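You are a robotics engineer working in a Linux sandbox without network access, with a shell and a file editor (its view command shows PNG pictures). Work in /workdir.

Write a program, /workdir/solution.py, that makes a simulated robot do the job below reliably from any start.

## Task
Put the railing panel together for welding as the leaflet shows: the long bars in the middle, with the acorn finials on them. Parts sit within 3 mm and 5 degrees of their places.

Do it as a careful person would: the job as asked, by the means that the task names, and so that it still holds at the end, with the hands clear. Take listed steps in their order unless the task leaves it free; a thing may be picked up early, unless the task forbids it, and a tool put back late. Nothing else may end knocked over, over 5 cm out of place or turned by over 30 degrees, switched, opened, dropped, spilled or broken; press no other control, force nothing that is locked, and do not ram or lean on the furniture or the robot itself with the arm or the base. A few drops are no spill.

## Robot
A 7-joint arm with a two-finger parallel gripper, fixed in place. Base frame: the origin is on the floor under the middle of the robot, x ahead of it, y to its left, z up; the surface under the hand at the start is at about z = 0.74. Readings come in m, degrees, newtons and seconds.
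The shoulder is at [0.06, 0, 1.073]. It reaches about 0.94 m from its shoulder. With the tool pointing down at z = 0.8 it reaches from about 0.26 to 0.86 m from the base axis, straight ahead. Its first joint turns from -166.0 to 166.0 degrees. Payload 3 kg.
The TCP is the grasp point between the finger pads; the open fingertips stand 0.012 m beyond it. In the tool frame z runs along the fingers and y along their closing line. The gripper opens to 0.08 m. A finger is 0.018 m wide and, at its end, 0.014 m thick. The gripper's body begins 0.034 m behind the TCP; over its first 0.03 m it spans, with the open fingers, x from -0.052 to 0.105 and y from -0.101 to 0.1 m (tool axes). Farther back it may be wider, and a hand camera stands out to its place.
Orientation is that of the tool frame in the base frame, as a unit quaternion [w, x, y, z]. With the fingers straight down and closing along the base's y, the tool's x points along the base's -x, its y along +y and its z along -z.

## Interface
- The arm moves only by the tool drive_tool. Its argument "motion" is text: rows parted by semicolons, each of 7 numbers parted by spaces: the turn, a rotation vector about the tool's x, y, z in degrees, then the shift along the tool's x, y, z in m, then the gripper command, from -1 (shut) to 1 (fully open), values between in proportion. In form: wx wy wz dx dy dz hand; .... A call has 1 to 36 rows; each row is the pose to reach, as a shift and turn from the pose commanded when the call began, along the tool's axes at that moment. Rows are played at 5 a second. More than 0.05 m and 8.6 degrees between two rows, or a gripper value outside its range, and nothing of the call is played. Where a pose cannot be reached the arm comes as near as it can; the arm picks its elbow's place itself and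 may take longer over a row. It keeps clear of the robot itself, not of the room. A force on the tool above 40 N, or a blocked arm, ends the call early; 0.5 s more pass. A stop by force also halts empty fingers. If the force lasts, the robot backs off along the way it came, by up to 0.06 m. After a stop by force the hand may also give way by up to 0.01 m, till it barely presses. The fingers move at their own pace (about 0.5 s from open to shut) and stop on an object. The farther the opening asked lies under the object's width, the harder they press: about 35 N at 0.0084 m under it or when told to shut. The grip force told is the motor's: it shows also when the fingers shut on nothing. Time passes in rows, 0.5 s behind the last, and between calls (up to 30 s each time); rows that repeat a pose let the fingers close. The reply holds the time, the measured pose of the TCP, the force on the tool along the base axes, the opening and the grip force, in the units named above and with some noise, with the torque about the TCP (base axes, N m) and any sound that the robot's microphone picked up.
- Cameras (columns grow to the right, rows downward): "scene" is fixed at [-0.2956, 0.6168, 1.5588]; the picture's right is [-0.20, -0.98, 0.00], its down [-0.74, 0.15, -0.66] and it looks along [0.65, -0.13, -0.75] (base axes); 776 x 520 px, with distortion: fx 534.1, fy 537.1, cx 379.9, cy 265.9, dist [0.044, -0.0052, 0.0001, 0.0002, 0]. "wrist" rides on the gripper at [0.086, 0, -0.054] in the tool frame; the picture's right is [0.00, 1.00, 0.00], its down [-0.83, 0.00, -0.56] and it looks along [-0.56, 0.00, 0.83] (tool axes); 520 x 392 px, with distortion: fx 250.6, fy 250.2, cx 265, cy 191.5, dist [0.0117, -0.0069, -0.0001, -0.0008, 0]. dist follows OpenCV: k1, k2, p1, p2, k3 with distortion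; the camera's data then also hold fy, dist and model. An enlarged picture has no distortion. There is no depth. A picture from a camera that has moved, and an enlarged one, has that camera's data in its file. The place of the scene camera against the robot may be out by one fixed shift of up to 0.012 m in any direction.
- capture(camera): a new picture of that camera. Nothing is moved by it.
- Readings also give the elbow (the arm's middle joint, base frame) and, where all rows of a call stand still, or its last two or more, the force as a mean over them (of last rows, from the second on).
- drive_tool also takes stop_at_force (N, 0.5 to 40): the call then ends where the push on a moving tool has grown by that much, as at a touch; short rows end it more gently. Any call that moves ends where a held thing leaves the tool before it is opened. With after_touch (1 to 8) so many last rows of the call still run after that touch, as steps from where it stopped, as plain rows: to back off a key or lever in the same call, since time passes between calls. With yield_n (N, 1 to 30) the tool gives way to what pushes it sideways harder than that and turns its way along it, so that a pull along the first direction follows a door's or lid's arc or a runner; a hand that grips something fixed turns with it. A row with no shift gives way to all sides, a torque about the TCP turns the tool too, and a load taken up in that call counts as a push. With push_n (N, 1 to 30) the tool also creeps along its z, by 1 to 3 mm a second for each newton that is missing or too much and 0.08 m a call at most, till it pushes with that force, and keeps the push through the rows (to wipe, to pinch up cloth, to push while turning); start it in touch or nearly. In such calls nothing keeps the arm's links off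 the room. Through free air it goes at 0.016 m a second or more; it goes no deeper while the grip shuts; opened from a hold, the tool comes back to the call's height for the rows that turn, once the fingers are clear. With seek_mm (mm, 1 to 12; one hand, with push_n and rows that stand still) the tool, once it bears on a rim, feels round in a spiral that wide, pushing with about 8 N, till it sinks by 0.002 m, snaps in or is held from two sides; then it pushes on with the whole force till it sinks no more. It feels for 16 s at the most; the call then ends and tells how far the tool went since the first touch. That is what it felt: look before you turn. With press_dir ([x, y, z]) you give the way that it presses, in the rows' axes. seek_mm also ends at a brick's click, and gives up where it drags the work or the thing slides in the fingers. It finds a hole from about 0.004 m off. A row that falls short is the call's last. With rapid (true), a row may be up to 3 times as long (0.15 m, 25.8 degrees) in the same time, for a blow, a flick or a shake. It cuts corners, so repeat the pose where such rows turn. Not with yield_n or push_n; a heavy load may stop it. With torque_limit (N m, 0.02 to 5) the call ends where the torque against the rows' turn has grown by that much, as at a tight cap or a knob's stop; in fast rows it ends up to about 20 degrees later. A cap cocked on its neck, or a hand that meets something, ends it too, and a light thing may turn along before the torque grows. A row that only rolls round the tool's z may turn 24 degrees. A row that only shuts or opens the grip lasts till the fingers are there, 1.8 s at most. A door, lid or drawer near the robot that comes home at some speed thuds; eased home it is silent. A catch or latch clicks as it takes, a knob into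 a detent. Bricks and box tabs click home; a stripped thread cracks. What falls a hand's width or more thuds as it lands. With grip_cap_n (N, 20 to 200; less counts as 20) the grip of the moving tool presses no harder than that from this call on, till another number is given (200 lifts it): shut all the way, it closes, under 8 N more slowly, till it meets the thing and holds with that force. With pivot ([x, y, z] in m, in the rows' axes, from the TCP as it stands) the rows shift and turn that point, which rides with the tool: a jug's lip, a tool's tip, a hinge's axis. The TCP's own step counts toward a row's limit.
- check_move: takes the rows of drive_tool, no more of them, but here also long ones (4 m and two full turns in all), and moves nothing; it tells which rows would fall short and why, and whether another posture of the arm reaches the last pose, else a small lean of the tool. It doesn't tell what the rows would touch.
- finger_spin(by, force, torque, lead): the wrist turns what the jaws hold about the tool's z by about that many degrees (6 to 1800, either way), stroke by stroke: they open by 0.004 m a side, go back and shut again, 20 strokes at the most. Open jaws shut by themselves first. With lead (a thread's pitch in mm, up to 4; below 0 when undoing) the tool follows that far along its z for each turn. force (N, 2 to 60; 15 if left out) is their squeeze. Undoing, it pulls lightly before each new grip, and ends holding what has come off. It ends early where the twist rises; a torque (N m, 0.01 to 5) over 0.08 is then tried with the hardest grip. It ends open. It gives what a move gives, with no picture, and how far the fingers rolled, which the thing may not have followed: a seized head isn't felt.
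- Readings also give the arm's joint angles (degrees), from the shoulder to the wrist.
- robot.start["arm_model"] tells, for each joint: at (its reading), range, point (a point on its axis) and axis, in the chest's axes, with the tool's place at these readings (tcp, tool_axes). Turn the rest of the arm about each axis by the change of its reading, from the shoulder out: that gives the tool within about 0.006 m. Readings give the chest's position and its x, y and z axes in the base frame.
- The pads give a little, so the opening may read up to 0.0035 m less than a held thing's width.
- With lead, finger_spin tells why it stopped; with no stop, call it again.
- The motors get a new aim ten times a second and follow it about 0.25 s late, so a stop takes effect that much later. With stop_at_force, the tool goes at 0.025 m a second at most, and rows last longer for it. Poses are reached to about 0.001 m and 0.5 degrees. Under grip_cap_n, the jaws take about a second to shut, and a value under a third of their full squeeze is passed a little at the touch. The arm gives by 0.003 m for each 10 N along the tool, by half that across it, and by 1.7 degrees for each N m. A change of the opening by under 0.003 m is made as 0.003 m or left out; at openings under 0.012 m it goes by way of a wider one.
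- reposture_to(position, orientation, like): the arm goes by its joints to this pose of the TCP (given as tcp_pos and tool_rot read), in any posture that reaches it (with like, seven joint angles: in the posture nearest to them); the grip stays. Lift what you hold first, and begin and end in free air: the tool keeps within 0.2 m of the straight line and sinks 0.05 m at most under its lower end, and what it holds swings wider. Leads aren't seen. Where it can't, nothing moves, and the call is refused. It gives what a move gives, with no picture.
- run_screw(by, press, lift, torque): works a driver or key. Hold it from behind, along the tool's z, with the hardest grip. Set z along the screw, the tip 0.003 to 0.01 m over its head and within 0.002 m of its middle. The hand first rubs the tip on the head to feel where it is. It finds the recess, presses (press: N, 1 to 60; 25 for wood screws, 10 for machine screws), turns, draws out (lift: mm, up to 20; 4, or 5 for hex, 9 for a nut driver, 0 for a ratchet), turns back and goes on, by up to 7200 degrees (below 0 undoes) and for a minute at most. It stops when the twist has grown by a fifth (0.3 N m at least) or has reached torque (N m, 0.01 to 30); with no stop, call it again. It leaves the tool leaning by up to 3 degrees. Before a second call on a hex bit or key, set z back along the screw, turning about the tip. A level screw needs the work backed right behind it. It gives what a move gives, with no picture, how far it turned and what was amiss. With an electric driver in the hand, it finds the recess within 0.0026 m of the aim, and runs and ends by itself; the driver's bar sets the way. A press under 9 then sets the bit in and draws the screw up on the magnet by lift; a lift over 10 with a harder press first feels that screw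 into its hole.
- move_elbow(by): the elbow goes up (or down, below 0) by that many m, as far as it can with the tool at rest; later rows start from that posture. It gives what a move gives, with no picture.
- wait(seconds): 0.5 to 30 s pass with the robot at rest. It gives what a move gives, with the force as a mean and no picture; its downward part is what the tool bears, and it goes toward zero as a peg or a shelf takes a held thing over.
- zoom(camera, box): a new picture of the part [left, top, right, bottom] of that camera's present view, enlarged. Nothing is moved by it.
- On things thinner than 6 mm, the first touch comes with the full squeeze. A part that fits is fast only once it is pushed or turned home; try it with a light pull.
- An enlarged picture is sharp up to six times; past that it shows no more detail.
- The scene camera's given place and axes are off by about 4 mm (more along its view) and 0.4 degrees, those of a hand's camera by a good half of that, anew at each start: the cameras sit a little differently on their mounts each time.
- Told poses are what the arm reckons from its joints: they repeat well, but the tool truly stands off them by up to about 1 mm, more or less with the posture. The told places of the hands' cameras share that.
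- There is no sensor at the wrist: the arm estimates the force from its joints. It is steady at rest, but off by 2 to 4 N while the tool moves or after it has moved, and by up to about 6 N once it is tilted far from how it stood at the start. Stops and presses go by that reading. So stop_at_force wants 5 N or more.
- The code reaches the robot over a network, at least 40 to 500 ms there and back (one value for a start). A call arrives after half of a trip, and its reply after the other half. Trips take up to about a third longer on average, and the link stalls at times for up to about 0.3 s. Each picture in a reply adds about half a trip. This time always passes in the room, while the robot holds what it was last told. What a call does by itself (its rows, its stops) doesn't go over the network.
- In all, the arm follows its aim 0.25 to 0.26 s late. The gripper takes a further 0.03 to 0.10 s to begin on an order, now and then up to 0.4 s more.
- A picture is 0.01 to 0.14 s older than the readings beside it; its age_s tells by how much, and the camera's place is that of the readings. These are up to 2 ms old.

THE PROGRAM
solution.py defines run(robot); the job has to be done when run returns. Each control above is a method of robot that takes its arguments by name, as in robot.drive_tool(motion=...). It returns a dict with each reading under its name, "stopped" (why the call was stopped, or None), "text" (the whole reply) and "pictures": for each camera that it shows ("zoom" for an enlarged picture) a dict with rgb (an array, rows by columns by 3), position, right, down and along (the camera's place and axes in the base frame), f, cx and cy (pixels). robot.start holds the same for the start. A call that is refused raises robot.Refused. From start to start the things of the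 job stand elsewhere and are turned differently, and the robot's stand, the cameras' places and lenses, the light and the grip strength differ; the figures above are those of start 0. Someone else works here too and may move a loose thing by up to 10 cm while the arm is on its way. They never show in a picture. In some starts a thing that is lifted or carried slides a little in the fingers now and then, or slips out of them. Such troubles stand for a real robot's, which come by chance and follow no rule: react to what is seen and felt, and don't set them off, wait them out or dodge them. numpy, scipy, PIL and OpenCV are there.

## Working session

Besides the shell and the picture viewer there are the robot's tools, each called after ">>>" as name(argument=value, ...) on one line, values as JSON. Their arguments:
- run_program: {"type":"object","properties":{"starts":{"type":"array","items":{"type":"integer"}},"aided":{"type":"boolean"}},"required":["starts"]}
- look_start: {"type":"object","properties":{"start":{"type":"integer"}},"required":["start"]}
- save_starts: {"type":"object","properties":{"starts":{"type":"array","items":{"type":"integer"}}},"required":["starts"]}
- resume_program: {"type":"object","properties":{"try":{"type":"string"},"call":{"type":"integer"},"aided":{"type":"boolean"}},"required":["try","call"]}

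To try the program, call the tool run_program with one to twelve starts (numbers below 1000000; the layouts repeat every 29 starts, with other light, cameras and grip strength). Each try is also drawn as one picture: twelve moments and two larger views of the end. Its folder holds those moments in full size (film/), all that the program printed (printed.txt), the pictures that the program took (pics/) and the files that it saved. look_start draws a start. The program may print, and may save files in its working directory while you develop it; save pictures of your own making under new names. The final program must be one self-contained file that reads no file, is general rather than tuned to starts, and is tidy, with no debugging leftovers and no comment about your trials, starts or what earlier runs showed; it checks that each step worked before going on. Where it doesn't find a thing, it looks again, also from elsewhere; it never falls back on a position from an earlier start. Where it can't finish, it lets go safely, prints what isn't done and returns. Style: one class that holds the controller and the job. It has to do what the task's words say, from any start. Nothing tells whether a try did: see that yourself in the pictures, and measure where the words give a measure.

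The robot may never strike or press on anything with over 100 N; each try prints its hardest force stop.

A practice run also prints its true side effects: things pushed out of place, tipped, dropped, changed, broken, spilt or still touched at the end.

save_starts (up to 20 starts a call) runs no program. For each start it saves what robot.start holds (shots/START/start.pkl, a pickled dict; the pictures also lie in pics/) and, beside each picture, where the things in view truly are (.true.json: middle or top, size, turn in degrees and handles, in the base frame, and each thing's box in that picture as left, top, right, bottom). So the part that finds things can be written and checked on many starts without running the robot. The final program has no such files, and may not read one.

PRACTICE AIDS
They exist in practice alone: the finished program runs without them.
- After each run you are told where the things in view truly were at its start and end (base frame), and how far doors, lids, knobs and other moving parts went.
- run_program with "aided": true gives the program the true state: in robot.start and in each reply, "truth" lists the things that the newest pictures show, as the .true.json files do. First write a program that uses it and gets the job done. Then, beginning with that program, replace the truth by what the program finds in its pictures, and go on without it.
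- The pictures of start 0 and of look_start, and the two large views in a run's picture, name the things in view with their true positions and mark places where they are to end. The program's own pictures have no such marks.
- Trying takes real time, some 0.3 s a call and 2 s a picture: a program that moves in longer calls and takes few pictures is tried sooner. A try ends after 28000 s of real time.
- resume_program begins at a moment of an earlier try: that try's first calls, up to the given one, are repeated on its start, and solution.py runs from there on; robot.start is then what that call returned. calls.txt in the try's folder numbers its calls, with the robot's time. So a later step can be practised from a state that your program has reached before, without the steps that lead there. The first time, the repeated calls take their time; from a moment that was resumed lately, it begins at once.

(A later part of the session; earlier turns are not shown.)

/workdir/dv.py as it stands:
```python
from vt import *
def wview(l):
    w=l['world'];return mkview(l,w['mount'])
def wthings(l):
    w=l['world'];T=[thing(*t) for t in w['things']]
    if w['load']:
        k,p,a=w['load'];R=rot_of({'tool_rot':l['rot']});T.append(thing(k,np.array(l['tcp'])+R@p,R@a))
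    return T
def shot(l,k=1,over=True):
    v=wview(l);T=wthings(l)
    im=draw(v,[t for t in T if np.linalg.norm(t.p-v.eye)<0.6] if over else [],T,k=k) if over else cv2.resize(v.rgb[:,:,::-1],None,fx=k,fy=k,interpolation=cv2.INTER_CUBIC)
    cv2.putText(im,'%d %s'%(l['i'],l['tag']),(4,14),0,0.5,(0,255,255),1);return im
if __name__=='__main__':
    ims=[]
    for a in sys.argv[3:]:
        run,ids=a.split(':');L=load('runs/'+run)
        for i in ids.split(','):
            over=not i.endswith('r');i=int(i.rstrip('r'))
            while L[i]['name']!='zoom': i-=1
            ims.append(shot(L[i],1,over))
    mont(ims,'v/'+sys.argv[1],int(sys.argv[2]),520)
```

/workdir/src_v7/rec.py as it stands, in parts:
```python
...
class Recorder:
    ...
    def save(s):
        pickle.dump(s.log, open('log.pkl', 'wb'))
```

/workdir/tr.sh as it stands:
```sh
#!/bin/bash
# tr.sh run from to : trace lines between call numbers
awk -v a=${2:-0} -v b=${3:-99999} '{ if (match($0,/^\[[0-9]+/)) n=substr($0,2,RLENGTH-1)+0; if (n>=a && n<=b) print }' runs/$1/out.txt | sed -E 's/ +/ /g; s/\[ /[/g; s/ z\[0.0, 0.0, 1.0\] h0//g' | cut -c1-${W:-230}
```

```bash
cd /workdir && for r in 025_start22 025_start48; do echo == $r; grep -n -B14 "does not hold still" runs/$r/out.txt | sed -E 's/ +/ /g; s/\[ /[/g' | cut -c1-200; done
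```

```text
== 025_start22
77-[232 418s] load [-1.1 0.1 0.1] [0.3 1.1 0. ] True 0.76
78-[236 422s] load [-0.1 0.1 0.6] [0.2 -0.6 0. ] True 0.76
79-[236 422s] release [228.2 45.3 -0.2] 0.003 0.0226
80-[238 429s] feel True [0.1 -0.3 -0.2] [1.3, 1.4, -0.7]
81-[245 437s] misfit sleeve 0.21 [0.76, 0.75] [0.4 0.3 0.4] [-0. 0.2 0. ]
82-[245 437s] ===== sleeve 0.099
83-[245 437s] pick sleeve [454.7 641. 752.3] z[0.0, 0.0, 1.0] h0 att [-15. 45. -0.] grip [-2.1 0. 6.1] rel [-11.7 45. -0. ] 0.003 0.022
84-[251 450s] feel True [0.2 -0.2 -0.2] [3.4, -0.6, -1.3]
85-[253 453s] gripped 0.0241 [0.81, 0.81, 0.77, 0.77]
86-[257 457s] base [-0.8 0.2 0.8] 0.03 tips [-0.1 0.4 0. ] [0.84, 0.74]
87-[260 459s] load [-0.7 0.2 -0.3] [-0.1 -0.5 -0. ] True 0.76
88-[263 465s] load [0.2 0. 0.4] [0. -0.1 0. ] True 0.76
89-[267 472s] load [0.5 -0.8 -0.6] [0.3 0.3 0. ] True 0.82
90-[271 476s] load [-0.6 0.1 0.7] [0.1 -0.4 0. ] True 0.77
91:Setback: the sleeve does not hold still in the fingers.
== 025_start48
89-[267 601s] pick sleeve [505.1 693.5 752.4] z[0.0, 0.0, 1.0] h0 att [15. 15. -0.] grip [-1.8 0. 10.8] rel [259.3 15. -0. ] 0.012 0
90-[273 622s] feel True [0.1 0.1 -0.6] [0.4, -1.3, -0.7]
91-[275 626s] gripped 0.0242 [0.81, 0.81, 0.7, 0.71]
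92-[275 626s] set down sleeve [186.7 668.1 752.4] z[0.0, 0.0, 1.0] h169
93-[278 631s] load [0.6 0.9 -1.4] [0.1 -0.4 0. ] True 0.7
94-[281 638s] feel False [0.4 1. 1.3] [0.1, -0.7, -1.0]
95-[284 643s] pick sleeve [186.7 668.1 752.4] z[0.0, 0.0, 1.0] h169 att [-25.7 45. -0. ] grip [-2.1 0. 6.1] rel [-86.3 45. -0. ] 0.003 0.022
96-[289 654s] feel True [-0.3 -0.3 0.4] [-0.1, -0.8, -1.4]
97-[291 657s] gripped 0.0244 [0.79, 0.78, 0.72, 0.72]
98-[295 666s] base [-0.6 -0.2 -0.3] -0.10 tips [-0.3 -0. 0. ] [0.81, 0.77]
99-[298 669s] load [-0.7 0.2 0.1] [0.1 -0.8 0. ] True 0.76
100-[302 675s] load [0.4 -0.1 0.1] [-0.1 0.1 -0. ] True 0.74
101-[306 681s] load [0.1 -0.2 -0.4] [0. -0.1 0. ] True 0.73
102-[310 688s] load [-0.2 -0.2 0.5] [0. 0. 0.] True 0.74
103:Setback: the sleeve does not hold still in the fingers.
--
105-[314 703s] load [0.1 0. -0.3] [-0.1 0. -0. ] True 0.73
106-[317 710s] feel True [-0. -0.1 0.2] [1.3, -1.1, 2.1]
107-[339 766s] study [454.8 720.3 764.4] ['acorn finial [455. 720. 764.4] z[0.0, 0.0, 1.0] h0'] [0.81]
108-[339 766s] survey cpu 93 missing {} ['leaflet', 'tray', 'rack'] base [464.1 286.4 739.9] z[0.0, 0.0, 1.0] h154
109- rail 739 186; rail 817 -58; ring 740 79; ring 731 287; ball 634 461; ball 425 583; acorn 607 410; ring 601 13; sleev 129 586; acorn 455 720
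110-[339 766s] ===== sleeve 0.099
111-[339 766s] pick sleeve [129. 586. 752.4] z[0.0, 0.0, 1.0] h173 att [263.3 45. -0. ] grip [-2.1 0. 6.1] rel [-86.3 45. -0. ] 0.003 0.022
112-[345 781s] feel True [-0.1 -0. -0.5] [0.2, -0.3, -0.1]
113-[347 784s] gripped 0.0244 [0.71, 0.71, 0.74, 0.74]
114-[351 791s] base [0.4 -0.5 -0.2] -0.07 tips [-0.3 -0.1 0. ] [0.81, 0.82]
115-[354 794s] load [-0.4 0.1 -0. ] [0.4 -0.7 0. ] True 0.76
116-[358 800s] load [0. -0.2 -0.4] [0.1 0. 0. ] True 0.74
117-[361 809s] load [0.3 0.3 0.4] [0.2 0.3 0. ] True 0.76
118-[365 818s] load [-0.2 -0.4 -0.4] [-0.1 -0.2 -0. ] True 0.72
119:Setback: the sleeve does not hold still in the fingers.
```

```bash
cd /workdir && ls runs/025_start23 runs/025_start23/pics | head -30; cat runs/025_start23/printed.txt; python dv.py a.png 2 025_start23:290,291,440,441,510,511
```

```text
runs/025_start23:
calls.txt
film
film.png
log.pkl
out.txt
pics
printed.txt
solution.py

runs/025_start23/pics:
000_scene.json
000_scene.png
000_wrist.json
000_wrist.png
004_zoom.json
004_zoom.png
006_zoom.json
006_zoom.png
009_zoom.json
009_zoom.png
012_zoom.json
012_zoom.png
014_zoom.json
014_zoom.png
018_zoom.json
018_zoom.png
021_zoom.json
021_zoom.png
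023_zoom.json
The ball finial sits a little off its place.
```

View /workdir/runs/025_start23/film.png

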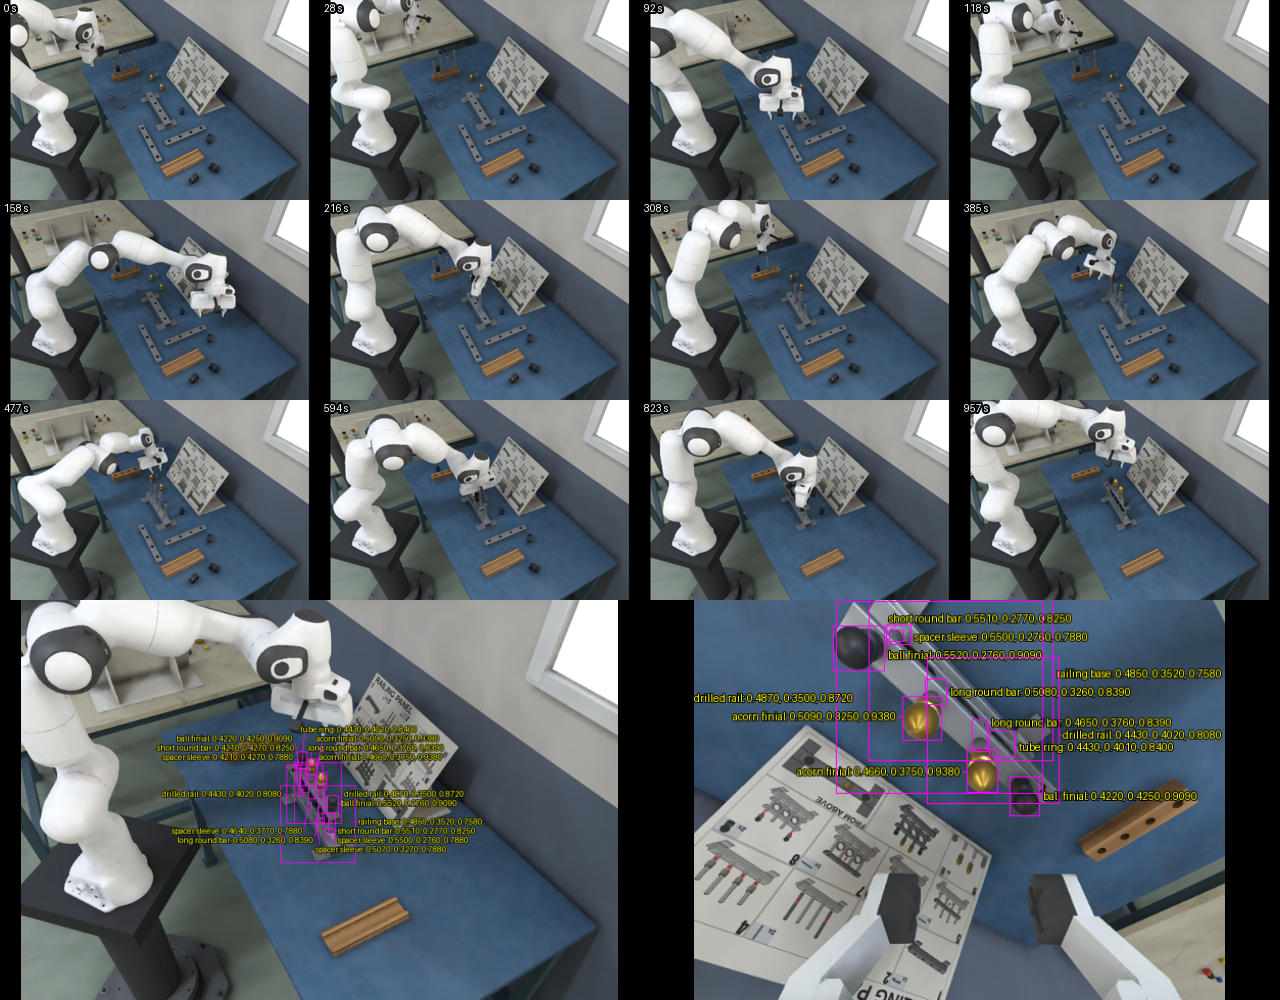

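View /workdir/v/a.png

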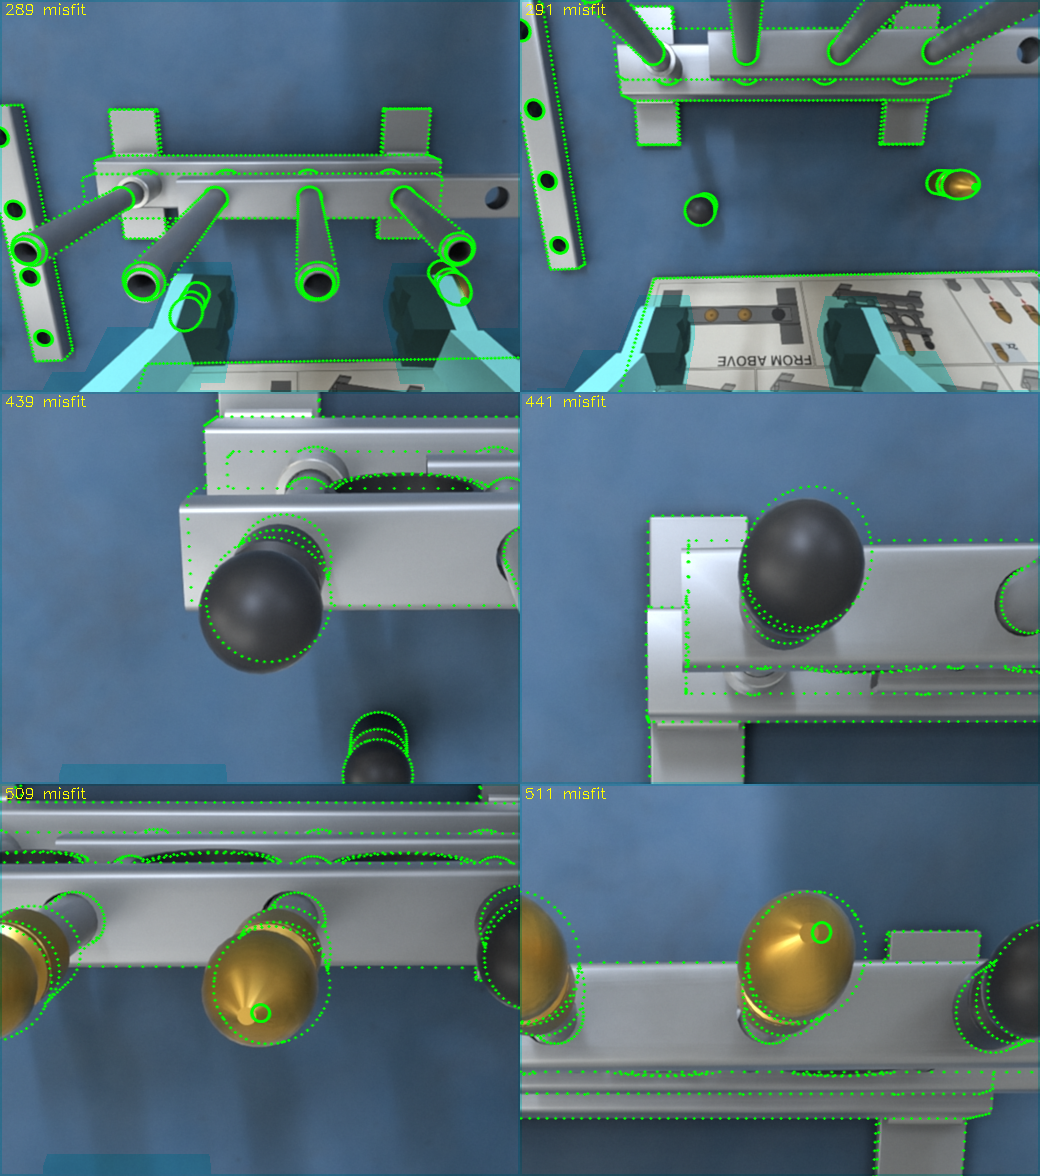

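```bash
cd /workdir && python - <<'E'
from PIL import Image
a=Image.open('runs/025_start23/film/11_957s.png');print(a.size)
a.crop((260,130,420,290)).resize((800,800),Image.LANCZOS).save('v/b.png')
E
```

```text
(640, 400)
```

View /workdir/v/b.png

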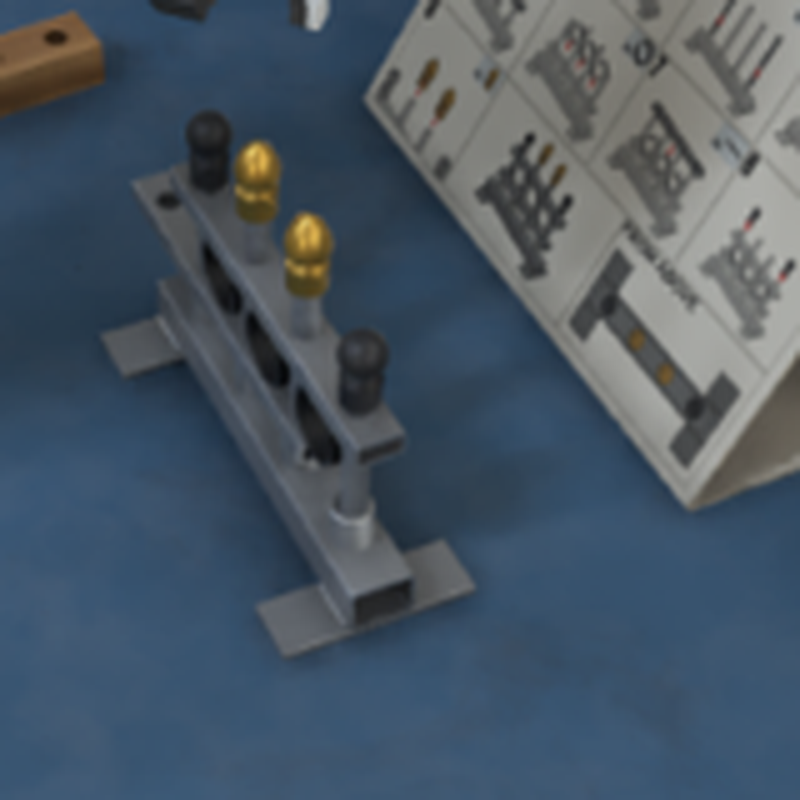

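```bash
cd /workdir && W=260 ./tr.sh 025_start23 26 90 | head -20; W=260 ./tr.sh 025_start23 269 292; python dv.py a.png 2 025_start23:272,274,279,281
```

```text
[26 56s] mount [-3.5 0.1 6.3 -2.8 -2.6 -3. ] base [484.7 351.8 740.1] z[0.0, 0.0, 1.0] h130
[35 84s] lying rail rail [679.8 216.4 747.6] z[0.0, 0.0, 1.0] h42 [0.85, 0.83, 0.83, 0.31, 0.32]
[39 94s] lying rail rail [508. 115.5 747.6] z[0.0, 0.0, 1.0] h131 [0.83, 0.78, 0.78, 0.35, 0.33]
[43 102s] study [627. 372. 755.1] ['ball finial [626.6 371.4 763.5]'] [0.75]
[47 108s] study [453. 540. 755.1] ['acorn finial [452.8 540.2 764.6]'] [0.82]
[51 114s] study [363. 612. 755.1] ['acorn finial [363.2 612.7 764.6]', 'sleeve [387.8 659.9 752.6]'] [0.8, 0.78]
[55 120s] study [102. 648. 755.1] ['ball finial [103.3 649. 763.5]'] [0.74]
[59 126s] study [90. 888. 755.1] [] [0.36, 0.34, 0.32]
[63 137s] study [300. 480. 755.1] ['sleeve [298.8 480.6 752.6]'] [0.77]
[67 143s] study [174. 372. 755.1] ['sleeve [170.4 373.3 752.6]'] [0.78]
[71 150s] study [264. 321. 755.1] ['sleeve [261.4 322.2 752.6]'] [0.75]
[75 160s] study [813. 222. 755.1] ['ring [807.5 218.5 764.1] z[0.99, 0.11, 0.0] h6'] [0.84]
[79 168s] study [849. 51. 755.1] ['ring [849.5 51.3 764.1] z[0.27, 0.96, 0.0] h74'] [0.81]
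[84 177s] study [771. -30. 755.1] ['ring [766. -29.5 764.1] z[-0.82, 0.57, 0.0] h145'] [0.84]
[84 177s] survey cpu 31 missing {} ['leaflet', 'tray', 'rack', [117.0, 927.0], [84.0, 894.0], [57.0, 864.0]] base [485. 351.7 740.4] z[0.0, 0.0, 1.0] h130
 short 127 558; long 162 594; short 198 630; long 233 665; rail 680 216; rail 508 115; ball 627 371; acorn 453 540; acorn 363 613; sleev 388 660; ball 103 649; sleev 299 481; sleev 170 373; sleev 261 322; ring 808 218; ring 850 51; ring 766 -29
[84 177s] ===== long bar -0.033
[84 177s] pick long bar [232.9 664.8 834.1] att [0. 0. -0.] grip [0. 0. 76.] rel [160.4 0. -0. ] 0.012 0
[89 198s] feel True [1.2 0.2 -0.2] [0.4, 0.3, 0.5]
[269 523s] misfit sleeve 0.14 [0.62, 0.62] [-0.1 -0.3 -0.3] [-0. -0.1 -0. ]
[269 523s] ===== rail 0.0
[269 523s] pick rail [508. 115.5 747.6] z[0.0, 0.0, 1.0] h131 att [130.8 0. -0. ] grip [0. 0. 7.2] rel [-49.7 0. -0. ] 0.003 0.071
[275 535s] feel True [0.2 0.3 0.3] [-1.1, -1.4, -1.1]
[277 537s] gripped 0.03 [0.74, 0.74, 0.24, 0.51]
[279 541s] load [-0.3 0.2 0.4] [0.1 -0.5 0.1] True 0.7
[279 541s] base [-0.1 -0.2 -0. ] -0.02 tips [0.5 0.5 0. ] [0.8, 0.67, 0.71, 0.65, 0.03]
[281 545s] load [-0. 0.1 0. ] [0.1 0. 0. ] True 0.7
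[281 545s] release [130.5 0.5 -0.3] 0.003 0.0707
[283 551s] feel True [0.1 -0.5 -0.4] [-1.2, -0.5, -4.0]
[284 551s] load [0.3 -0.3 0.1] [-0.1 0.2 -0. ] True 0.79
[291 563s] misfit rail 0.33 [0.65, 0.64] [-0.4 -0.8 -0.5] [0. 0. 0.2]
[291 563s] ===== ring 0.0
[291 563s] pick ring [766. -29.5 764.1] z[-0.82, 0.57, 0.0] h145 att [234.9 -0. -0. ] grip [-13. 26.5 0. ] rel [-49.7 -10. 0. ] 0.0015 0.013
```

View /workdir/v/a.png

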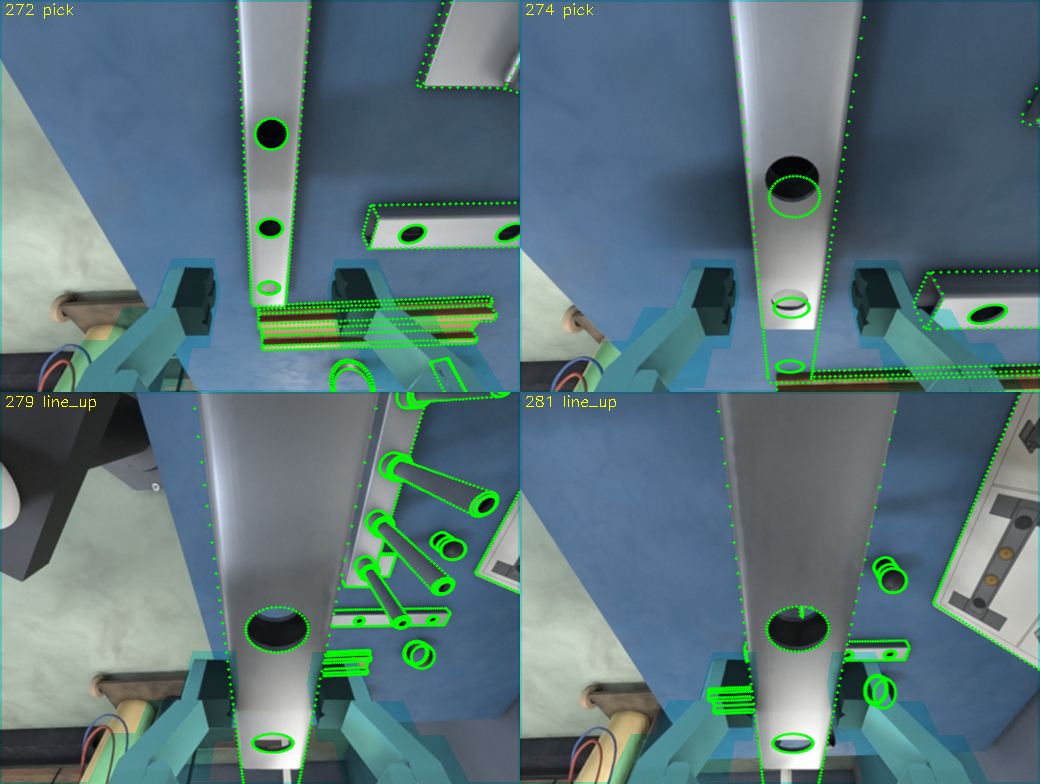

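```bash
cd /workdir && cat src/vision.py
```

```text
def project(view, points):
    """Pixels and depths of points."""
    local = (points - view.eye) @ view.axes
    depth = np.maximum(local[..., 2], 1e-3)
    return view.centre + view.f * local[..., :2] / depth[..., None], depth


def pixel_motion(view, points, motion):
    """How far the pixels of points move when the points make a small motion."""
    return (project(view, points + 1e-4 * motion)[0] - project(view, points)[0]) / 1e-4


def in_frame(view, pixels, border=2):
    height, width = view.rgb.shape[:2]
    return (pixels >= border).all(axis=-1) & (pixels[..., 0] < width - 1 - border) & (pixels[..., 1] < height - 1 - border)


def hidden(points, eye, body, margin):
    """Which points are hidden from the eye by a body."""
    rays = unit(eye - points)
    nearest = ((body.p - points) * rays).sum(axis=1)
    close = np.linalg.norm(points + rays * nearest[:, None] - body.p, axis=1) < body.shape.reach + margin + 0.001
    result = np.zeros(len(points), bool)
    if close.any():
        steps = nearest[close, None] + np.arange(-body.shape.reach, body.shape.reach, 0.002)
        ahead = (steps > 0.0005) & (steps < np.linalg.norm(eye - points[close], axis=1)[:, None])
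        gaps = distance(body, points[close, None] + steps[..., None] * rays[close, None], hollow=True)
        result[close] = ((gaps < margin) & ahead).any(axis=1)
    return result


def outline(body, view, others=()):
    """Points on the visible edges of a body, and the picture's unit normals across them."""
    edges = body.shape.edges
    sight = (view.eye - body.p) @ body.axes - edges[:, :3]
    one, other = (edges[:, 6:9] * sight).sum(axis=1) > 0, (edges[:, 9:12] * sight).sum(axis=1) > 0
    keep = (one != other) | ((edges[:, 12] > 0) & one)
    keep &= in_frame(view, project(view, body.p + edges[:, :3] @ body.axes.T)[0], -40)
    edges, sight = edges[keep], sight[keep]
    tangents = np.where(edges[:, 12:] > 0, edges[:, 3:6], unit(np.cross(edges[:, 6:9] + edges[:, 9:12], sight)))
    points, tangents = body.p + edges[:, :3] @ body.axes.T, tangents @ body.axes.T
    seen = ~hidden(points, view.eye, body, -0.0003)
    for cover in others:
        seen[seen] = ~hidden(points[seen], view.eye, cover, 0.0003)
    along = unit(pixel_motion(view, points[seen], tangents[seen]))
    return points[seen], np.column_stack([along[:, 1], -along[:, 0]])


def silhouette(view, bodies):
    """Mask of the pixels that bodies cover."""
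    total = np.zeros(view.rgb.shape[:2], np.uint8)
    rim = np.array([level(a) for a in range(0, 360, 15)])
    signs = np.array(list(itertools.product((-1, 1), repeat=3)))

    def hull_mask(body, pieces):
        mask = np.zeros_like(total)
        for piece in pieces:
            pixels, depth = project(view, body.p + piece @ body.axes.T)
            if depth.max() > 0.01:
                hull = cv2.convexHull(np.clip(pixels * 16, -1e6, 1e6).astype(np.int32))
                cv2.fillConvexPoly(mask, hull, 1, shift=4)
        return mask

    for body in bodies:
        for solid in body.shape.solids:
            if not solid.round:
                total |= hull_mask(body, [solid.centre + signs * solid.half])
                continue
            rings = [r * rim + z * UP for r, z in zip(solid.radii, solid.heights)]
            mask = hull_mask(body, [np.vstack(pair) for pair in zip(rings, rings[1:])])
            if solid.bore > 0.02:
                ends = [hull_mask(body, [solid.bore * rim + z * UP]) for z in solid.heights[[0, -1]]]
                mask &= 1 - (ends[0] & ends[1])
            total |= mask
    return total > 0


def sample(image, pixels):
    """Bilinear look-up at a two-dimensional array of pixels."""
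    return cv2.remap(image, pixels.astype(np.float32), None, cv2.INTER_LINEAR, borderMode=cv2.BORDER_CONSTANT)


def smoothed(view, sigma):
    """The picture on a scale on which edges in light and shade weigh alike."""
    return cv2.GaussianBlur(np.sqrt(view.rgb.astype(np.float32) + 8), (0, 0), sigma)


def edge_field(view, sigma):
    """Per pixel, the doubled direction of its edge, of length near 1 on any clear edge."""
    if sigma not in view.fields:
        image = smoothed(view, sigma)
        gx, gy = (cv2.Sobel(image, cv2.CV_32F, *d, scale=sigma / 8) for d in ((1, 0), (0, 1)))
        xx, yy, xy = (gx * gx).sum(axis=2), (gy * gy).sum(axis=2), (gx * gy).sum(axis=2)
        view.fields[sigma] = np.dstack([xx - yy, 2 * xy]) / (xx + yy + 0.2 ** 2)[..., None]
    return view.fields[sigma]


def slide(body, views, others, directions, radius):
    """Moves a body along two directions to where its edges match best; returns it with the match (0 to 1)."""
    sights = [(view, *outline(body, view, others)) for view in views]
    sights = [(view, points, normals) for view, points, normals in sights if len(points) >= 12]
    if not sights:
        return body, 0.0
    scales = [view.f / np.median(project(view, points)[1]) for view, points, _ in sights]
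    step = max(radius / 12, 0.0005, 1 / max(scales))
    count = int(np.ceil(radius / step))
    grid = step * np.array([g for g in itertools.product(range(-count, count + 1), repeat=2) if np.hypot(*g) <= count + 0.5])
    match, seen = 0.0, 0.0
    for (view, points, normals), scale in zip(sights, scales):
        pick = np.linspace(0, len(points) - 1, min(len(points), 150)).astype(int)
        points, (nx, ny) = points[pick], normals[pick].T
        moves = np.stack([pixel_motion(view, points, d) for d in directions])
        where = project(view, points)[0] + np.tensordot(grid, moves, 1)
        field = sample(edge_field(view, float(np.clip(2.0 ** np.round(np.log2(step * scale)), 1, 8))), where)
        usable = sample(view.usable, where)
        match = match + ((field[..., 0] * (nx * nx - ny * ny) + field[..., 1] * 2 * nx * ny) * usable).sum(axis=1)
        seen = seen + usable.sum(axis=1)
    match = match / np.maximum(seen, 60)
    best = match.argmax()
    return moved(body, body.p + grid[best] @ np.array(directions)), float(match[best])


def find_edges(view, points, normals, window):
    """For each outline point, the offset in pixels to the picture's nearest clear edge, its weight, and if it is in view.

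    An edge is put where the light itself changes fastest, since blur moves it on any other scale."""
    if "light" not in view.fields:
        view.fields["even"] = smoothed(view, 0.9)
        view.fields["light"] = cv2.GaussianBlur((view.rgb.astype(np.float32) / 255) ** 2.2, (0, 0), 0.9)
    steps = np.arange(-np.ceil(window) - 2.5, np.ceil(window) + 2.6, 0.5)
    line = project(view, points)[0][:, None] + steps[:, None] * normals[:, None]
    along = np.column_stack([-normals[:, 1], normals[:, 0]])[:, None]
    profiles = [np.mean([sample(view.fields[name], line + k * along) for k in (-1.5, 0, 1.5)], axis=0) for name in ("even", "light")]
    strength, change = (np.linalg.norm(colours[:, 2:] - colours[:, :-2], axis=2) for colours in profiles)
    left, middle, right, strength, steps = change[:, :-2], change[:, 1:-1], change[:, 2:], strength[:, 1:-1], steps[2:-2]
    clear = strength ** 2 / (strength ** 2 + 0.2 ** 2)
    merit = ((middle >= left) & (middle > right)) * clear * strength ** 0.25 * np.exp(-(steps / window) ** 2)
    row, best = np.arange(len(points)), merit.argmax(axis=1)
    a, b, c = left[row, best], middle[row, best], right[row, best]
    offsets = steps[best] + 0.25 * np.clip((c - a) / np.maximum(2 * b - a - c, 1e-9), -1, 1)
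    usable = (sample(view.usable, line[:, [0, -1]]) > 0.99).all(axis=1)
    return offsets, clear[row, best] * (merit[row, best] > 0) * usable, usable


def edge_rows(body, view, others, window, motions):
    """Matches a body's outline to a picture: how each match answers to the motions, its offset and its weight.

    Offsets are in units of an edge's usual error. A motion is a shift, a turn and the point that it turns about."""
    points, normals = outline(body, view, others)
    if len(points) < 12:
        return Record(slopes=np.zeros((0, len(motions))), offsets=np.zeros(0), weights=np.zeros(0), spans=np.zeros(0), due=0)
    scale = view.f / np.median(project(view, points)[1])
    tolerance = max(0.7, 0.0002 * scale)
    span = max(window * scale, 1.8 * tolerance)
    offsets, weights, usable = find_edges(view, points, normals, span)
    slopes = [(pixel_motion(view, points, v + np.cross(w, points - about)) * normals).sum(axis=1) for v, w, about in motions]
    return Record(slopes=np.column_stack(slopes) / tolerance, offsets=offsets / tolerance, weights=weights,
                  spans=np.full(len(points), span / tolerance), due=max(usable.sum(), 0.3 * len(points)))


def robust_step(rows, amounts):
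    """The step that best meets the matches, where each amount is expected within 1 of zero; and the share that it meets."""
    slopes, offsets, weights, spans = (np.concatenate([getattr(r, name) for r in rows]) for name in ("slopes", "offsets", "weights", "spans"))
    step = np.zeros(len(amounts))
    for narrowing in np.geomspace(1, 1 / 3, 6):
        trust = 0.2 * weights / (1 + ((offsets - slopes @ step) / np.maximum(spans * narrowing, 1)) ** 2) ** 2
        step = np.linalg.solve((slopes.T * trust) @ slopes + np.eye(len(step)), (slopes.T * trust) @ offsets - amounts)
    met = weights * (np.abs(offsets - slopes @ step) < 1.5)
    return step, float(met.sum() / max(sum(r.due for r in rows), 20))


def freedoms(shifts, turns):
    """Shift and turn vectors of (direction, spread) pairs; turns spread in degrees."""
    linear = [np.multiply(d, spread) for d, spread in shifts] + [np.zeros(3)] * len(turns)
    angular = [np.zeros(3)] * len(shifts) + [np.multiply(d, np.radians(spread)) for d, spread in turns]
    return np.array(linear), np.array(angular)


def fit(body, views, others, shifts, turns=(), window=0.002):
    """Fits a body to the edges in pictures by the given shifts and turns; returns it with the share of it that fits."""
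    linear, angular = freedoms(shifts, turns)
    start, amounts, share = body, np.zeros(len(linear)), 0.0
    for narrowing in (1, 0.6, 0.35, 0.2) if views else ():
        motions = [(v, w, body.p) for v, w in zip(linear, angular)]
        step, share = robust_step([edge_rows(body, view, others, window * narrowing, motions) for view in views], amounts)
        amounts += step
        body = moved(start, start.p + amounts @ linear, turn(amounts @ angular) @ start.axes)
    return body, share


def mount_view(view, mount):
    """Sets a view's camera from its told place and the error of its mounting: a shift and a turn in camera axes."""
    eye, axes = view.told
    view.eye, view.axes = eye + axes @ mount[:3], axes @ turn(mount[3:])


def wrist_view(picture, mount, p, axes, opening, held=()):
    """An enlarged wrist picture with its camera, the hand in it, and the pixels that the hand and its load leave usable."""
    told = (np.array(picture["position"]), np.column_stack([picture[name] for name in ("right", "down", "along")]))
    view = Record(rgb=picture["rgb"], told=told, f=picture["f"], centre=np.array([picture["cx"], picture["cy"]]), fields={})
    mount_view(view, mount)
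    view.hand = thing("hand", p, axes, loose_shape([box(*span) for span in [*finger_boxes(opening, opening), PALM[0]]]))
    view.frame = np.pad(np.ones(np.subtract(view.rgb.shape[:2], 4), np.float32), 2)
    spread = 2 * int(1 + view.f / 125) + 1
    view.usable = view.frame * (1 - cv2.dilate(silhouette(view, [view.hand, *held]).astype(np.uint8), np.ones((spread, spread))))
    return view


def calibrate(base, views):
    """Finds the camera's mounting error and the base's pose together from views in different attitudes."""
    linear, angular = freedoms([(level(0), 0.01), (level(90), 0.01), (UP, 0.0005)], [(UP, 3)])
    spread = np.array([0.002, 0.002, 0.003, 0.005, 0.005, 0.005])
    start, amounts = base, np.zeros(10 + 3 * len(views))
    for window in (0.005, 0.004, 0.003, 0.002, 0.001, 0.0006, 0.0004):
        rows = []
        for k, view in enumerate(views):
            mount_view(view, amounts[4:10] * spread)
            sway = np.kron(np.eye(len(views))[:, k:k + 1], 0.0004 * np.eye(3))
            view.eye = view.eye + amounts[10:] @ sway
            motions = [(v, w, base.p) for v, w in zip(linear, angular)]
            motions += [(-view.axes @ m[:3], -view.axes @ m[3:], view.eye) for m in np.diag(spread)]
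            motions += [(-v, np.zeros(3), base.p) for v in sway]
            rows.append(edge_rows(base, view, (), window, motions))
        step, share = robust_step(rows, amounts)
        amounts += step
        base = moved(start, start.p + amounts[:4] @ linear, turn(amounts[:4] @ angular) @ start.axes)
    return amounts[4:10] * spread, base, share


def tip_of(bar):
    """A standing bar with only the edges of its upper end."""
    edges = bar.shape.edges
    return thing(bar.kind, bar.p, bar.axes, Record(**{**vars(bar.shape), "edges": edges[edges[:, 2] > bar.shape.half[2] - 0.02]}))
```

```bash
cd /workdir && cat src/detect.py
```

```text
CELL, CELLS = 0.003, 800
CORNER = SHOULDER[:2] - CELL * CELLS / 2
FLAT = [level(0), level(90)]
LEAFLET_LEAN = np.radians(27)
SEED_HEIGHT = 0.015
ON_EDGE = turn([np.pi / 2, 0, 0])


def blueness(view):
    if "blue" not in view.fields:
        rgb = cv2.GaussianBlur(view.rgb.astype(np.float32), (0, 0), 0.8) + 4
        view.fields["blue"] = np.log(rgb[..., 2] / rgb[..., 0])
    return view.fields["blue"]


def covered(view, table):
    """From 0 where the picture is as blue as the bare table around to 1 where it shows something else."""
    if "covered" not in view.fields:
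        blue = blueness(view) - table.white
        coarse = blue[::4, ::4]
        weight = np.clip((coarse - 0.2) / 0.15, 0, 1) ** 2
        usual = (cv2.GaussianBlur(coarse * weight, (0, 0), 8) + 0.025) / (cv2.GaussianBlur(weight, (0, 0), 8) + 0.05)
        view.fields["covered"] = np.clip((0.78 - blue / cv2.resize(usual, blue.shape[::-1])) / 0.22, 0, 1)
    return view.fields["covered"]


def outlined(view, table):
    """Like `covered`, but without the glare, which fades into the bare table with no edge between."""
    blue = cv2.GaussianBlur(blueness(view), (0, 0), 1.5) - table.white
    even = (np.linalg.norm(edge_field(view, 2.0), axis=2) < 0.6) & (np.hypot(*np.gradient(blue)) < 0.03) & (blue > 0.06)
    labels = ndimage.label(cv2.morphologyEx(even.astype(np.uint8), cv2.MORPH_OPEN, np.ones((5, 5))))[0]
    bare = np.bincount(labels.ravel(), (0.75 - covered(view, table)).ravel()) > 100
    bare[0] = False
    return covered(view, table) * (1 - cv2.dilate(bare[labels].astype(np.uint8), np.ones((5, 5))))


def warm(view, table):
    """1 where the picture shows wood or brass."""
    return (blueness(view) < table.white - 0.15).astype(np.float32)


def from_above(view, image, z):
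    """A picture as it falls on the level plane at a height, on the plan's grid."""
    lens = np.array([[view.f, 0, view.centre[0]], [0, view.f, view.centre[1]], [0, 0, 1]])
    plane = view.axes.T @ np.column_stack([CELL * level(0), CELL * level(90), np.append(CORNER, z) - view.eye])
    flat = cv2.warpPerspective(image.astype(np.float32), lens @ plane, (CELLS, CELLS), flags=cv2.WARP_INVERSE_MAP | cv2.INTER_LINEAR)
    steps = np.arange(CELLS, dtype=np.float32)
    return flat * (plane[2, 0] * steps + plane[2, 1] * steps[:, None] + plane[2, 2] > 0.05)


def cell_place(index, z):
    """The place of a cell of the plan, given by its flat index."""
    return np.append(CORNER + CELL * np.array(divmod(index, CELLS))[::-1], z)


def find_table(views, z):
    """The light's colour on the white fingers, and for each cell of the plan how far inside the table's edge it lies."""
    fingers = [blueness(view)[(view.usable == 0) & (view.rgb.min(axis=2) > 100) & (view.rgb.max(axis=2) < 250)] for view in views]
    table = Record(z=z, white=float(np.median(np.concatenate(fingers))))
    votes = sum(from_above(view, (0.5 - covered(view, table)) * view.usable, z) for view in views)
    labels = ndimage.label(cv2.morphologyEx((votes > 0.2).astype(np.uint8), cv2.MORPH_OPEN, np.ones((13, 13))))[0]
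    sizes = np.bincount(labels.ravel())
    sizes[0] = 0
    hull = cv2.convexHull(cv2.findNonZero((sizes[labels] > 0.25 * sizes.max()).astype(np.uint8)))
    table.inset = CELL * cv2.distanceTransform(cv2.fillConvexPoly(np.zeros((CELLS, CELLS), np.uint8), hull, 1), cv2.DIST_L2, 5)
    return table


def find_leaflet(views, table):
    """Finds the leaning leaflet by its lower edge, and strikes the ground that it stands on from the table."""
    front = thing("front", UP * table.z, shape=loose_shape([box([-0.21, -0.03, 0], [0.21, 0.03, 0.1])]))
    field = plan(views, table, (), [covered(view, table) for view in views], table.z + 0.002)
    bare = cv2.morphologyEx((field < 0).astype(np.uint8), cv2.MORPH_OPEN, np.ones((5, 5)))
    field[CELL * cv2.distanceTransform(1 - bare, cv2.DIST_L2, 5) > 0.065] = 0
    front, match = match_footprint(field, front)
    if match < 0.45:
        return []
    axes = front.axes if front.axes[:, 1] @ (front.p - SHOULDER) > 0 else front.axes @ turn(UP * np.pi)
    leaflet = thing("leaflet", front.p - 0.03 * axes[:, 1], axes @ turn([-LEAFLET_LEAN, 0, 0]))
    leaflet = slide(leaflet, views, (), FLAT, 0.03)[0]
    for window in (0.012, 0.004):
        leaflet = fit(leaflet, views, (), [(d, 0.02) for d in FLAT], [(UP, 5)], window)[0]
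    rows, columns = CELL * np.indices((CELLS, CELLS))
    offsets = np.dstack([columns, rows]) + CORNER - leaflet.p[:2]
    along, behind = offsets @ leaflet.axes[:2, 0], offsets @ unit(leaflet.axes[:2, 2])
    table.inset = np.minimum(table.inset, np.maximum(np.maximum(np.abs(along) - 0.21, -behind), 0)).astype(np.float32)
    for view in views:
        view.fields.pop("table")
    return [leaflet]


def table_inset(table, points):
    """How far inside the table's edge points lie."""
    cells = np.clip(np.round((points[..., :2] - CORNER) / CELL).astype(int), 0, CELLS - 1)
    return table.inset[cells[..., 1], cells[..., 0]]


def telling(view, table, known):
    """The pixels that would show the bare table if there were nothing on it but the known things."""
    if "table" not in view.fields:
        rows, columns = np.indices(view.usable.shape)
        rays = np.dstack([columns - view.centre[0], rows - view.centre[1], np.full(rows.shape, view.f)]) @ view.axes.T
        ground = view.eye + rays * ((table.z - view.eye[2]) / np.minimum(rays[..., 2:], -1e-3))
        view.fields["table"] = view.usable * (table_inset(table, ground) > 0.008)
    spread = 2 * int(1 + 0.002 * view.f / (view.eye[2] - table.z)) + 1
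    return view.fields["table"] * (1 - cv2.dilate(silhouette(view, known).astype(np.uint8), np.ones((spread, spread))))


def plan(views, table, known, images, z):
    """What the pictures' images agree on at a height: up to 0.5 where they are all set, -0.5 where clear, 0 where unseen."""
    total, count = 0.0, 0.0
    for view, image in zip(views, images):
        weight = telling(view, table, known) * (3 - 2 * image)
        total, count = total + from_above(view, (image - 0.5) * weight, z), count + from_above(view, weight, z)
    return total / np.maximum(count, 1) * (table.inset > 0)


def match_footprint(field, body):
    """Where a body's footprint, turned any way about the vertical, best matches a plan; and how well (up to 1)."""
    count = int((body.shape.reach + 0.025) / CELL)
    rows, columns = CELL * np.mgrid[-count:count + 1, -count:count + 1]
    gap = np.min([distance(body, np.dstack([body.p[0] + columns, body.p[1] + rows, np.full(rows.shape, body.p[2] + z)]))
                  for z in (0.003, 0.02)], axis=0)
    inside, around = gap < 0, (gap > 0.006) & (gap < 0.02)
    kernel = (inside / inside.sum() - around / around.sum()).astype(np.float32)
    left, top, width, height = cv2.boundingRect((field != 0).astype(np.uint8))
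    best = (0.0, 0, 0)
    for heading in np.arange(0, 180, 3.0) if width else ():
        turned = cv2.warpAffine(kernel, cv2.getRotationMatrix2D((count, count), -heading, 1), kernel.shape)
        _, score, _, (column, row) = cv2.minMaxLoc(cv2.filter2D(field[top:top + height, left:left + width], -1, turned, borderType=cv2.BORDER_CONSTANT))
        best = max(best, (score, (top + row) * CELLS + left + column, heading))
    return moved(body, cell_place(best[1], body.p[2]), turn(UP * np.radians(best[2])) @ body.axes), best[0]


def best_views(views, p, count=3):
    """The views that show a place most nearly from above."""
    showing = [view for view in views if sample(view.usable, project(view, p)[0][None, None])[0, 0] > 0.5]
    return sorted(showing, key=lambda view: unit(p - view.eye)[2])[:count]


def settle(body, views, others, window):
    """Fits a body that rests on a level face; it keeps its height unless the pictures are clearly against that."""
    turns = [] if stands(body) else [(UP, 10)]
    fitted, share = fit(body, views, others, [(d, 0.01) for d in FLAT] + [(UP, 0.0007)], turns, window)
    if abs(fitted.p[2] - body.p[2]) < 0.002:
        fitted.p[2] = body.p[2]
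    return fitted, share


def best_of(pairs, count=1):
    """The best of (body, merit) pairs."""
    return sorted(pairs, key=lambda pair: -pair[1])[:count]


def refind(body, views, others, radius):
    """Measures a resting thing again within a radius of where it was; returns it with the share of it that fits."""
    return best_of(settle(guess, views, others, 0.003) for guess in (body, slide(body, views, others, FLAT, radius)[0]))[0]


def fit_freely(body, views, others):
    """Fits a body that may lean any way."""
    for window in (0.006, 0.003):
        body, share = fit(body, views, others, [(d, 0.005) for d in np.eye(3)], [(d, 15) for d in np.eye(3)], window)
    return body, share


def lying(kind, z):
    """A round part as it lies on its side on a face at a height."""
    solid = SHAPES[kind].solids[0]
    heights = [(np.max(solid.radii * np.cos(t) - solid.heights * np.sin(t)), t) for t in np.radians(np.arange(-6, 6.1, 0.5))]
    height, tilt = min(heights)
    return thing(kind, UP * (z + height), turn([0, np.pi / 2 - tilt, 0]))


def standing(kind, z):
    return thing(kind, UP * (z + SHAPES[kind].half[2]))


def stands(body):
    """Whether a body is round and upright, and so the same from all sides."""
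    return body.shape.solids[0].round and abs(body.axes[2, 2]) > 0.99


def steady_rests(kind, z):
    """The ways in which a part stays put on a face at a height, the handiest first."""
    rests = [standing(kind, z)] * ("bar" not in kind) + ([] if kind == "rail" else [lying(kind, z)])
    return rests[::-1] if kind == "ring" else rests


def rolled(rail, angle):
    """A rail that lies flat, rolled about its length by an angle in degrees and again resting on the same face."""
    axes, skin = rail.axes @ turn([np.radians(angle), 0, 0]), rail.shape.skin
    return moved(rail, rail.p + UP * ((skin @ rail.axes[2]).min() - (skin @ axes[2]).min()), axes)


def long_axis(body):
    return body.axes[:, body.shape.half.argmax()]


def spot_block(body, views, table, known):
    """Where a long thing that rests on the table as `body` does seems to be; with the matches of its footprint and its edges."""
    wooden = body.shape.tone == "wood"
    images = [warm(view, table) if wooden else covered(view, table) * (1 - warm(view, table)) for view in views]
    body, match = match_footprint(plan(views, table, known, images, table.z + 0.01), body)
    near = best_views(views, body.p)
    body, share = settle(slide(body, near, known, FLAT, 0.012)[0], near, known, 0.006)
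    return body, match, share


def find_block(kind, views, table, known):
    """A list of the base, the rack or the tray; empty if it is not to be seen."""
    body, match, share = spot_block(thing(kind, UP * table.z), views, table, known)
    return [body] if match > 0.5 and share > 0.4 and match + share > 1.15 else []


def find_propped(body, views, others, lifts):
    """A long part with its ends raised from those of `body` by two of the lifts; with its share."""
    along, length = long_axis(body), 2 * body.shape.half.max()
    poses = [((a + b) / 2, np.cross(along, UP) * np.arcsin((a - b) / length)) for a, b in itertools.product(lifts, repeat=2) if abs(a - b) < 0.085]
    guesses = [slide(moved(body, body.p + lift * UP, turn(UP * np.radians(swing)) @ turn(tilt) @ body.axes), views, others, FLAT, 0.024)
               for lift, tilt in poses for swing in (-3, 0, 3)]
    return best_of(fit_freely(guess, views, others) for guess, _ in best_of(guesses, 5))[0]


def filled(body, views, table, others):
    """The shares of a body's picture that are not bare table, and that are warm in colour."""
    masks = [silhouette(view, [body]) * view.usable * ~silhouette(view, others) for view in views]
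    area = max(sum(mask.sum() for mask in masks), 1)
    return [float(sum((mask * image(view, table)).sum() for view, mask in zip(views, masks)) / area) for image in (covered, warm)]


def rack_bars(rack, kind):
    """Bars of a kind as they would stand in each hole of a rack."""
    return [thing(kind, rack.p + x * rack.axes[:, 0] + (0.004 + SHAPES[kind].half[2]) * UP) for x in RACK_HOLES]


def bars_in(rack, views, table, known):
    """The bars that stand in a rack."""
    found = []
    for guesses in zip(rack_bars(rack, "long bar"), rack_bars(rack, "short bar")):
        tips = [slide(tip_of(bar), views, known, FLAT, 0.006) for bar in guesses]
        tip, match = max(tips, key=lambda pair: pair[1])
        bar = thing(tip.kind, tip.p)
        if match > 0.4 and slide(bar, views, known, FLAT, 0.002)[1] > 0.4 and filled(bar, views, table, known)[0] > 0.6:
            found.append(bar)
    return found


def neighbours(p, bodies, radius):
    return [body for body in bodies if np.linalg.norm(body.p - p) < radius + body.shape.reach]


def still_there(body, views, table, known):
    """Whether pictures show a thing where it was."""
    near, others = best_views(views, body.p), [other for other in neighbours(body.p, known, 0.15) if other is not body]
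    seen, share = refind(body, near, others, 0.004)
    return share > 0.5 and np.linalg.norm(seen.p - body.p) < 0.003 and filled(seen, near, table, others)[0] > 0.5


def clashes(body, others, depth=0.0025):
    """Whether a body would reach into one of the others."""
    skin = body.p + body.shape.skin[::4] @ body.axes.T
    return any(distance(other, skin, hollow=True).min() < -depth for other in neighbours(body.p, others, body.shape.reach))


def overlap(body, views, table, clear):
    """From 0 to 1, how well a body matches what covers the table in and around its picture, among the `clear` pixels."""
    both, either = 120, 200
    for view, pixels in zip(views, clear):
        mask, spread = silhouette(view, [body]), 2 * int(0.006 * view.f / project(view, body.p)[1]) + 1
        patch = covered(view, table) * pixels * cv2.dilate(mask.astype(np.uint8), np.ones((spread, spread)))
        both, either = both + patch[mask].sum(), either + pixels[mask].sum() + patch[~mask].sum()
    return float(both / either)


def identify(seed, views, table, known, kinds):
    """The part, standing, lying or leaning, that best explains the pictures near a place just over a face; and its merit."""
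    others, ground = neighbours(seed, known, 0.15), seed - SEED_HEIGHT * UP
    clear = [telling(view, table, known) for view in views]

    def tried(body, heading):
        body, match = slide(moved(body, body.p + ground, turn(UP * np.radians(heading)) @ body.axes), views, others, FLAT, 0.014)
        return body, 0.0 if clashes(body, others, 0.005) else match * overlap(body, views, table, clear)

    def rated(body, share):
        if (filled(body, views, table, others)[1] > 0.4) != (body.shape.tone == "brass") or clashes(body, others):
            return body, 0.0
        return body, (share + slide(body, views, others, FLAT, 0.0005)[1] + overlap(body, views, table, clear)) / 3

    guesses = best_of([tried(standing(kind, 0), 0) for kind in kinds], 3)
    results = [rated(*settle(body, views, others, 0.003)) for body, _ in guesses]
    if best_of(results)[0][1] < 0.72:
        for kind in (kind for kind in kinds if "bar" not in kind):
            guesses += best_of([tried(lying(kind, 0), heading) for heading in range(0, 360 if "finial" in kind else 180, 15)], 2)
        results += [rated(*settle(body, views, others, 0.003)) for body, _ in best_of(guesses[len(results):], 4)]
    if best_of(results)[0][1] < 0.62 and best_of(guesses)[0][1] > 0.15:
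        for body, _ in best_of(guesses, 3):
            body, share = fit_freely(body, views, others)
            results.append(rated(body, share - 0.2))
    return best_of(results)[0]


def ledges(bodies):
    """Places just over the upper faces of blocks, where a fallen part could lie."""
    places = []
    for body in bodies:
        for solid in body.shape.solids if body.kind in ("base", "rack", "tray", "rail") else ():
            counts = np.maximum(np.round(solid.half[:2] / 0.011), 1)
            for x, y in itertools.product(*((2 * np.arange(count) + 1) / count - 1 for count in counts)):
                places.append(body.p + body.axes @ (solid.centre + solid.half * [x, y, 1]) + SEED_HEIGHT * UP)
    return places


def taken(p, bodies):
    return any(distance(body, p) < 0.008 for body in bodies)


def places_near(p, radius, places):
    return [q for q in places if np.linalg.norm((q - p)[:2]) < radius]


def strange_places(views, table, known, image=covered, height=SEED_HEIGHT):
    """Places where something unknown stands on the table up to a height: the middles of flat rings, then the clearest first."""
    field = 2 * np.maximum(plan(views, table, known, [image(view, table) for view in views], table.z + height), 0)
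    rows, columns = CELL * np.mgrid[-10:11, -10:11]
    wall, sector = np.exp(-((np.hypot(rows, columns) - 0.0228) / 0.002) ** 2), np.floor(np.arctan2(rows, columns) / np.pi * 4) % 8
    arcs = np.sort([cv2.filter2D(field, -1, wall * (sector == k) * 8 / wall.sum()) for k in range(8)], axis=0)
    lumps, places = cv2.GaussianBlur(field, (0, 0), 0.007 / CELL), []
    for score, least in ((arcs[2:5].mean(axis=0) - 2 * lumps, 0.15), (lumps, 0.2)):
        peaks = np.flatnonzero((score > least) & (score == cv2.dilate(score, np.ones((9, 9)))))
        places += [cell_place(index, table.z + SEED_HEIGHT) for index in peaks[np.argsort(-score.ravel()[peaks])]]
    return [p for p in places if radius_of(p) < 0.93 and not taken(p, known)]
```

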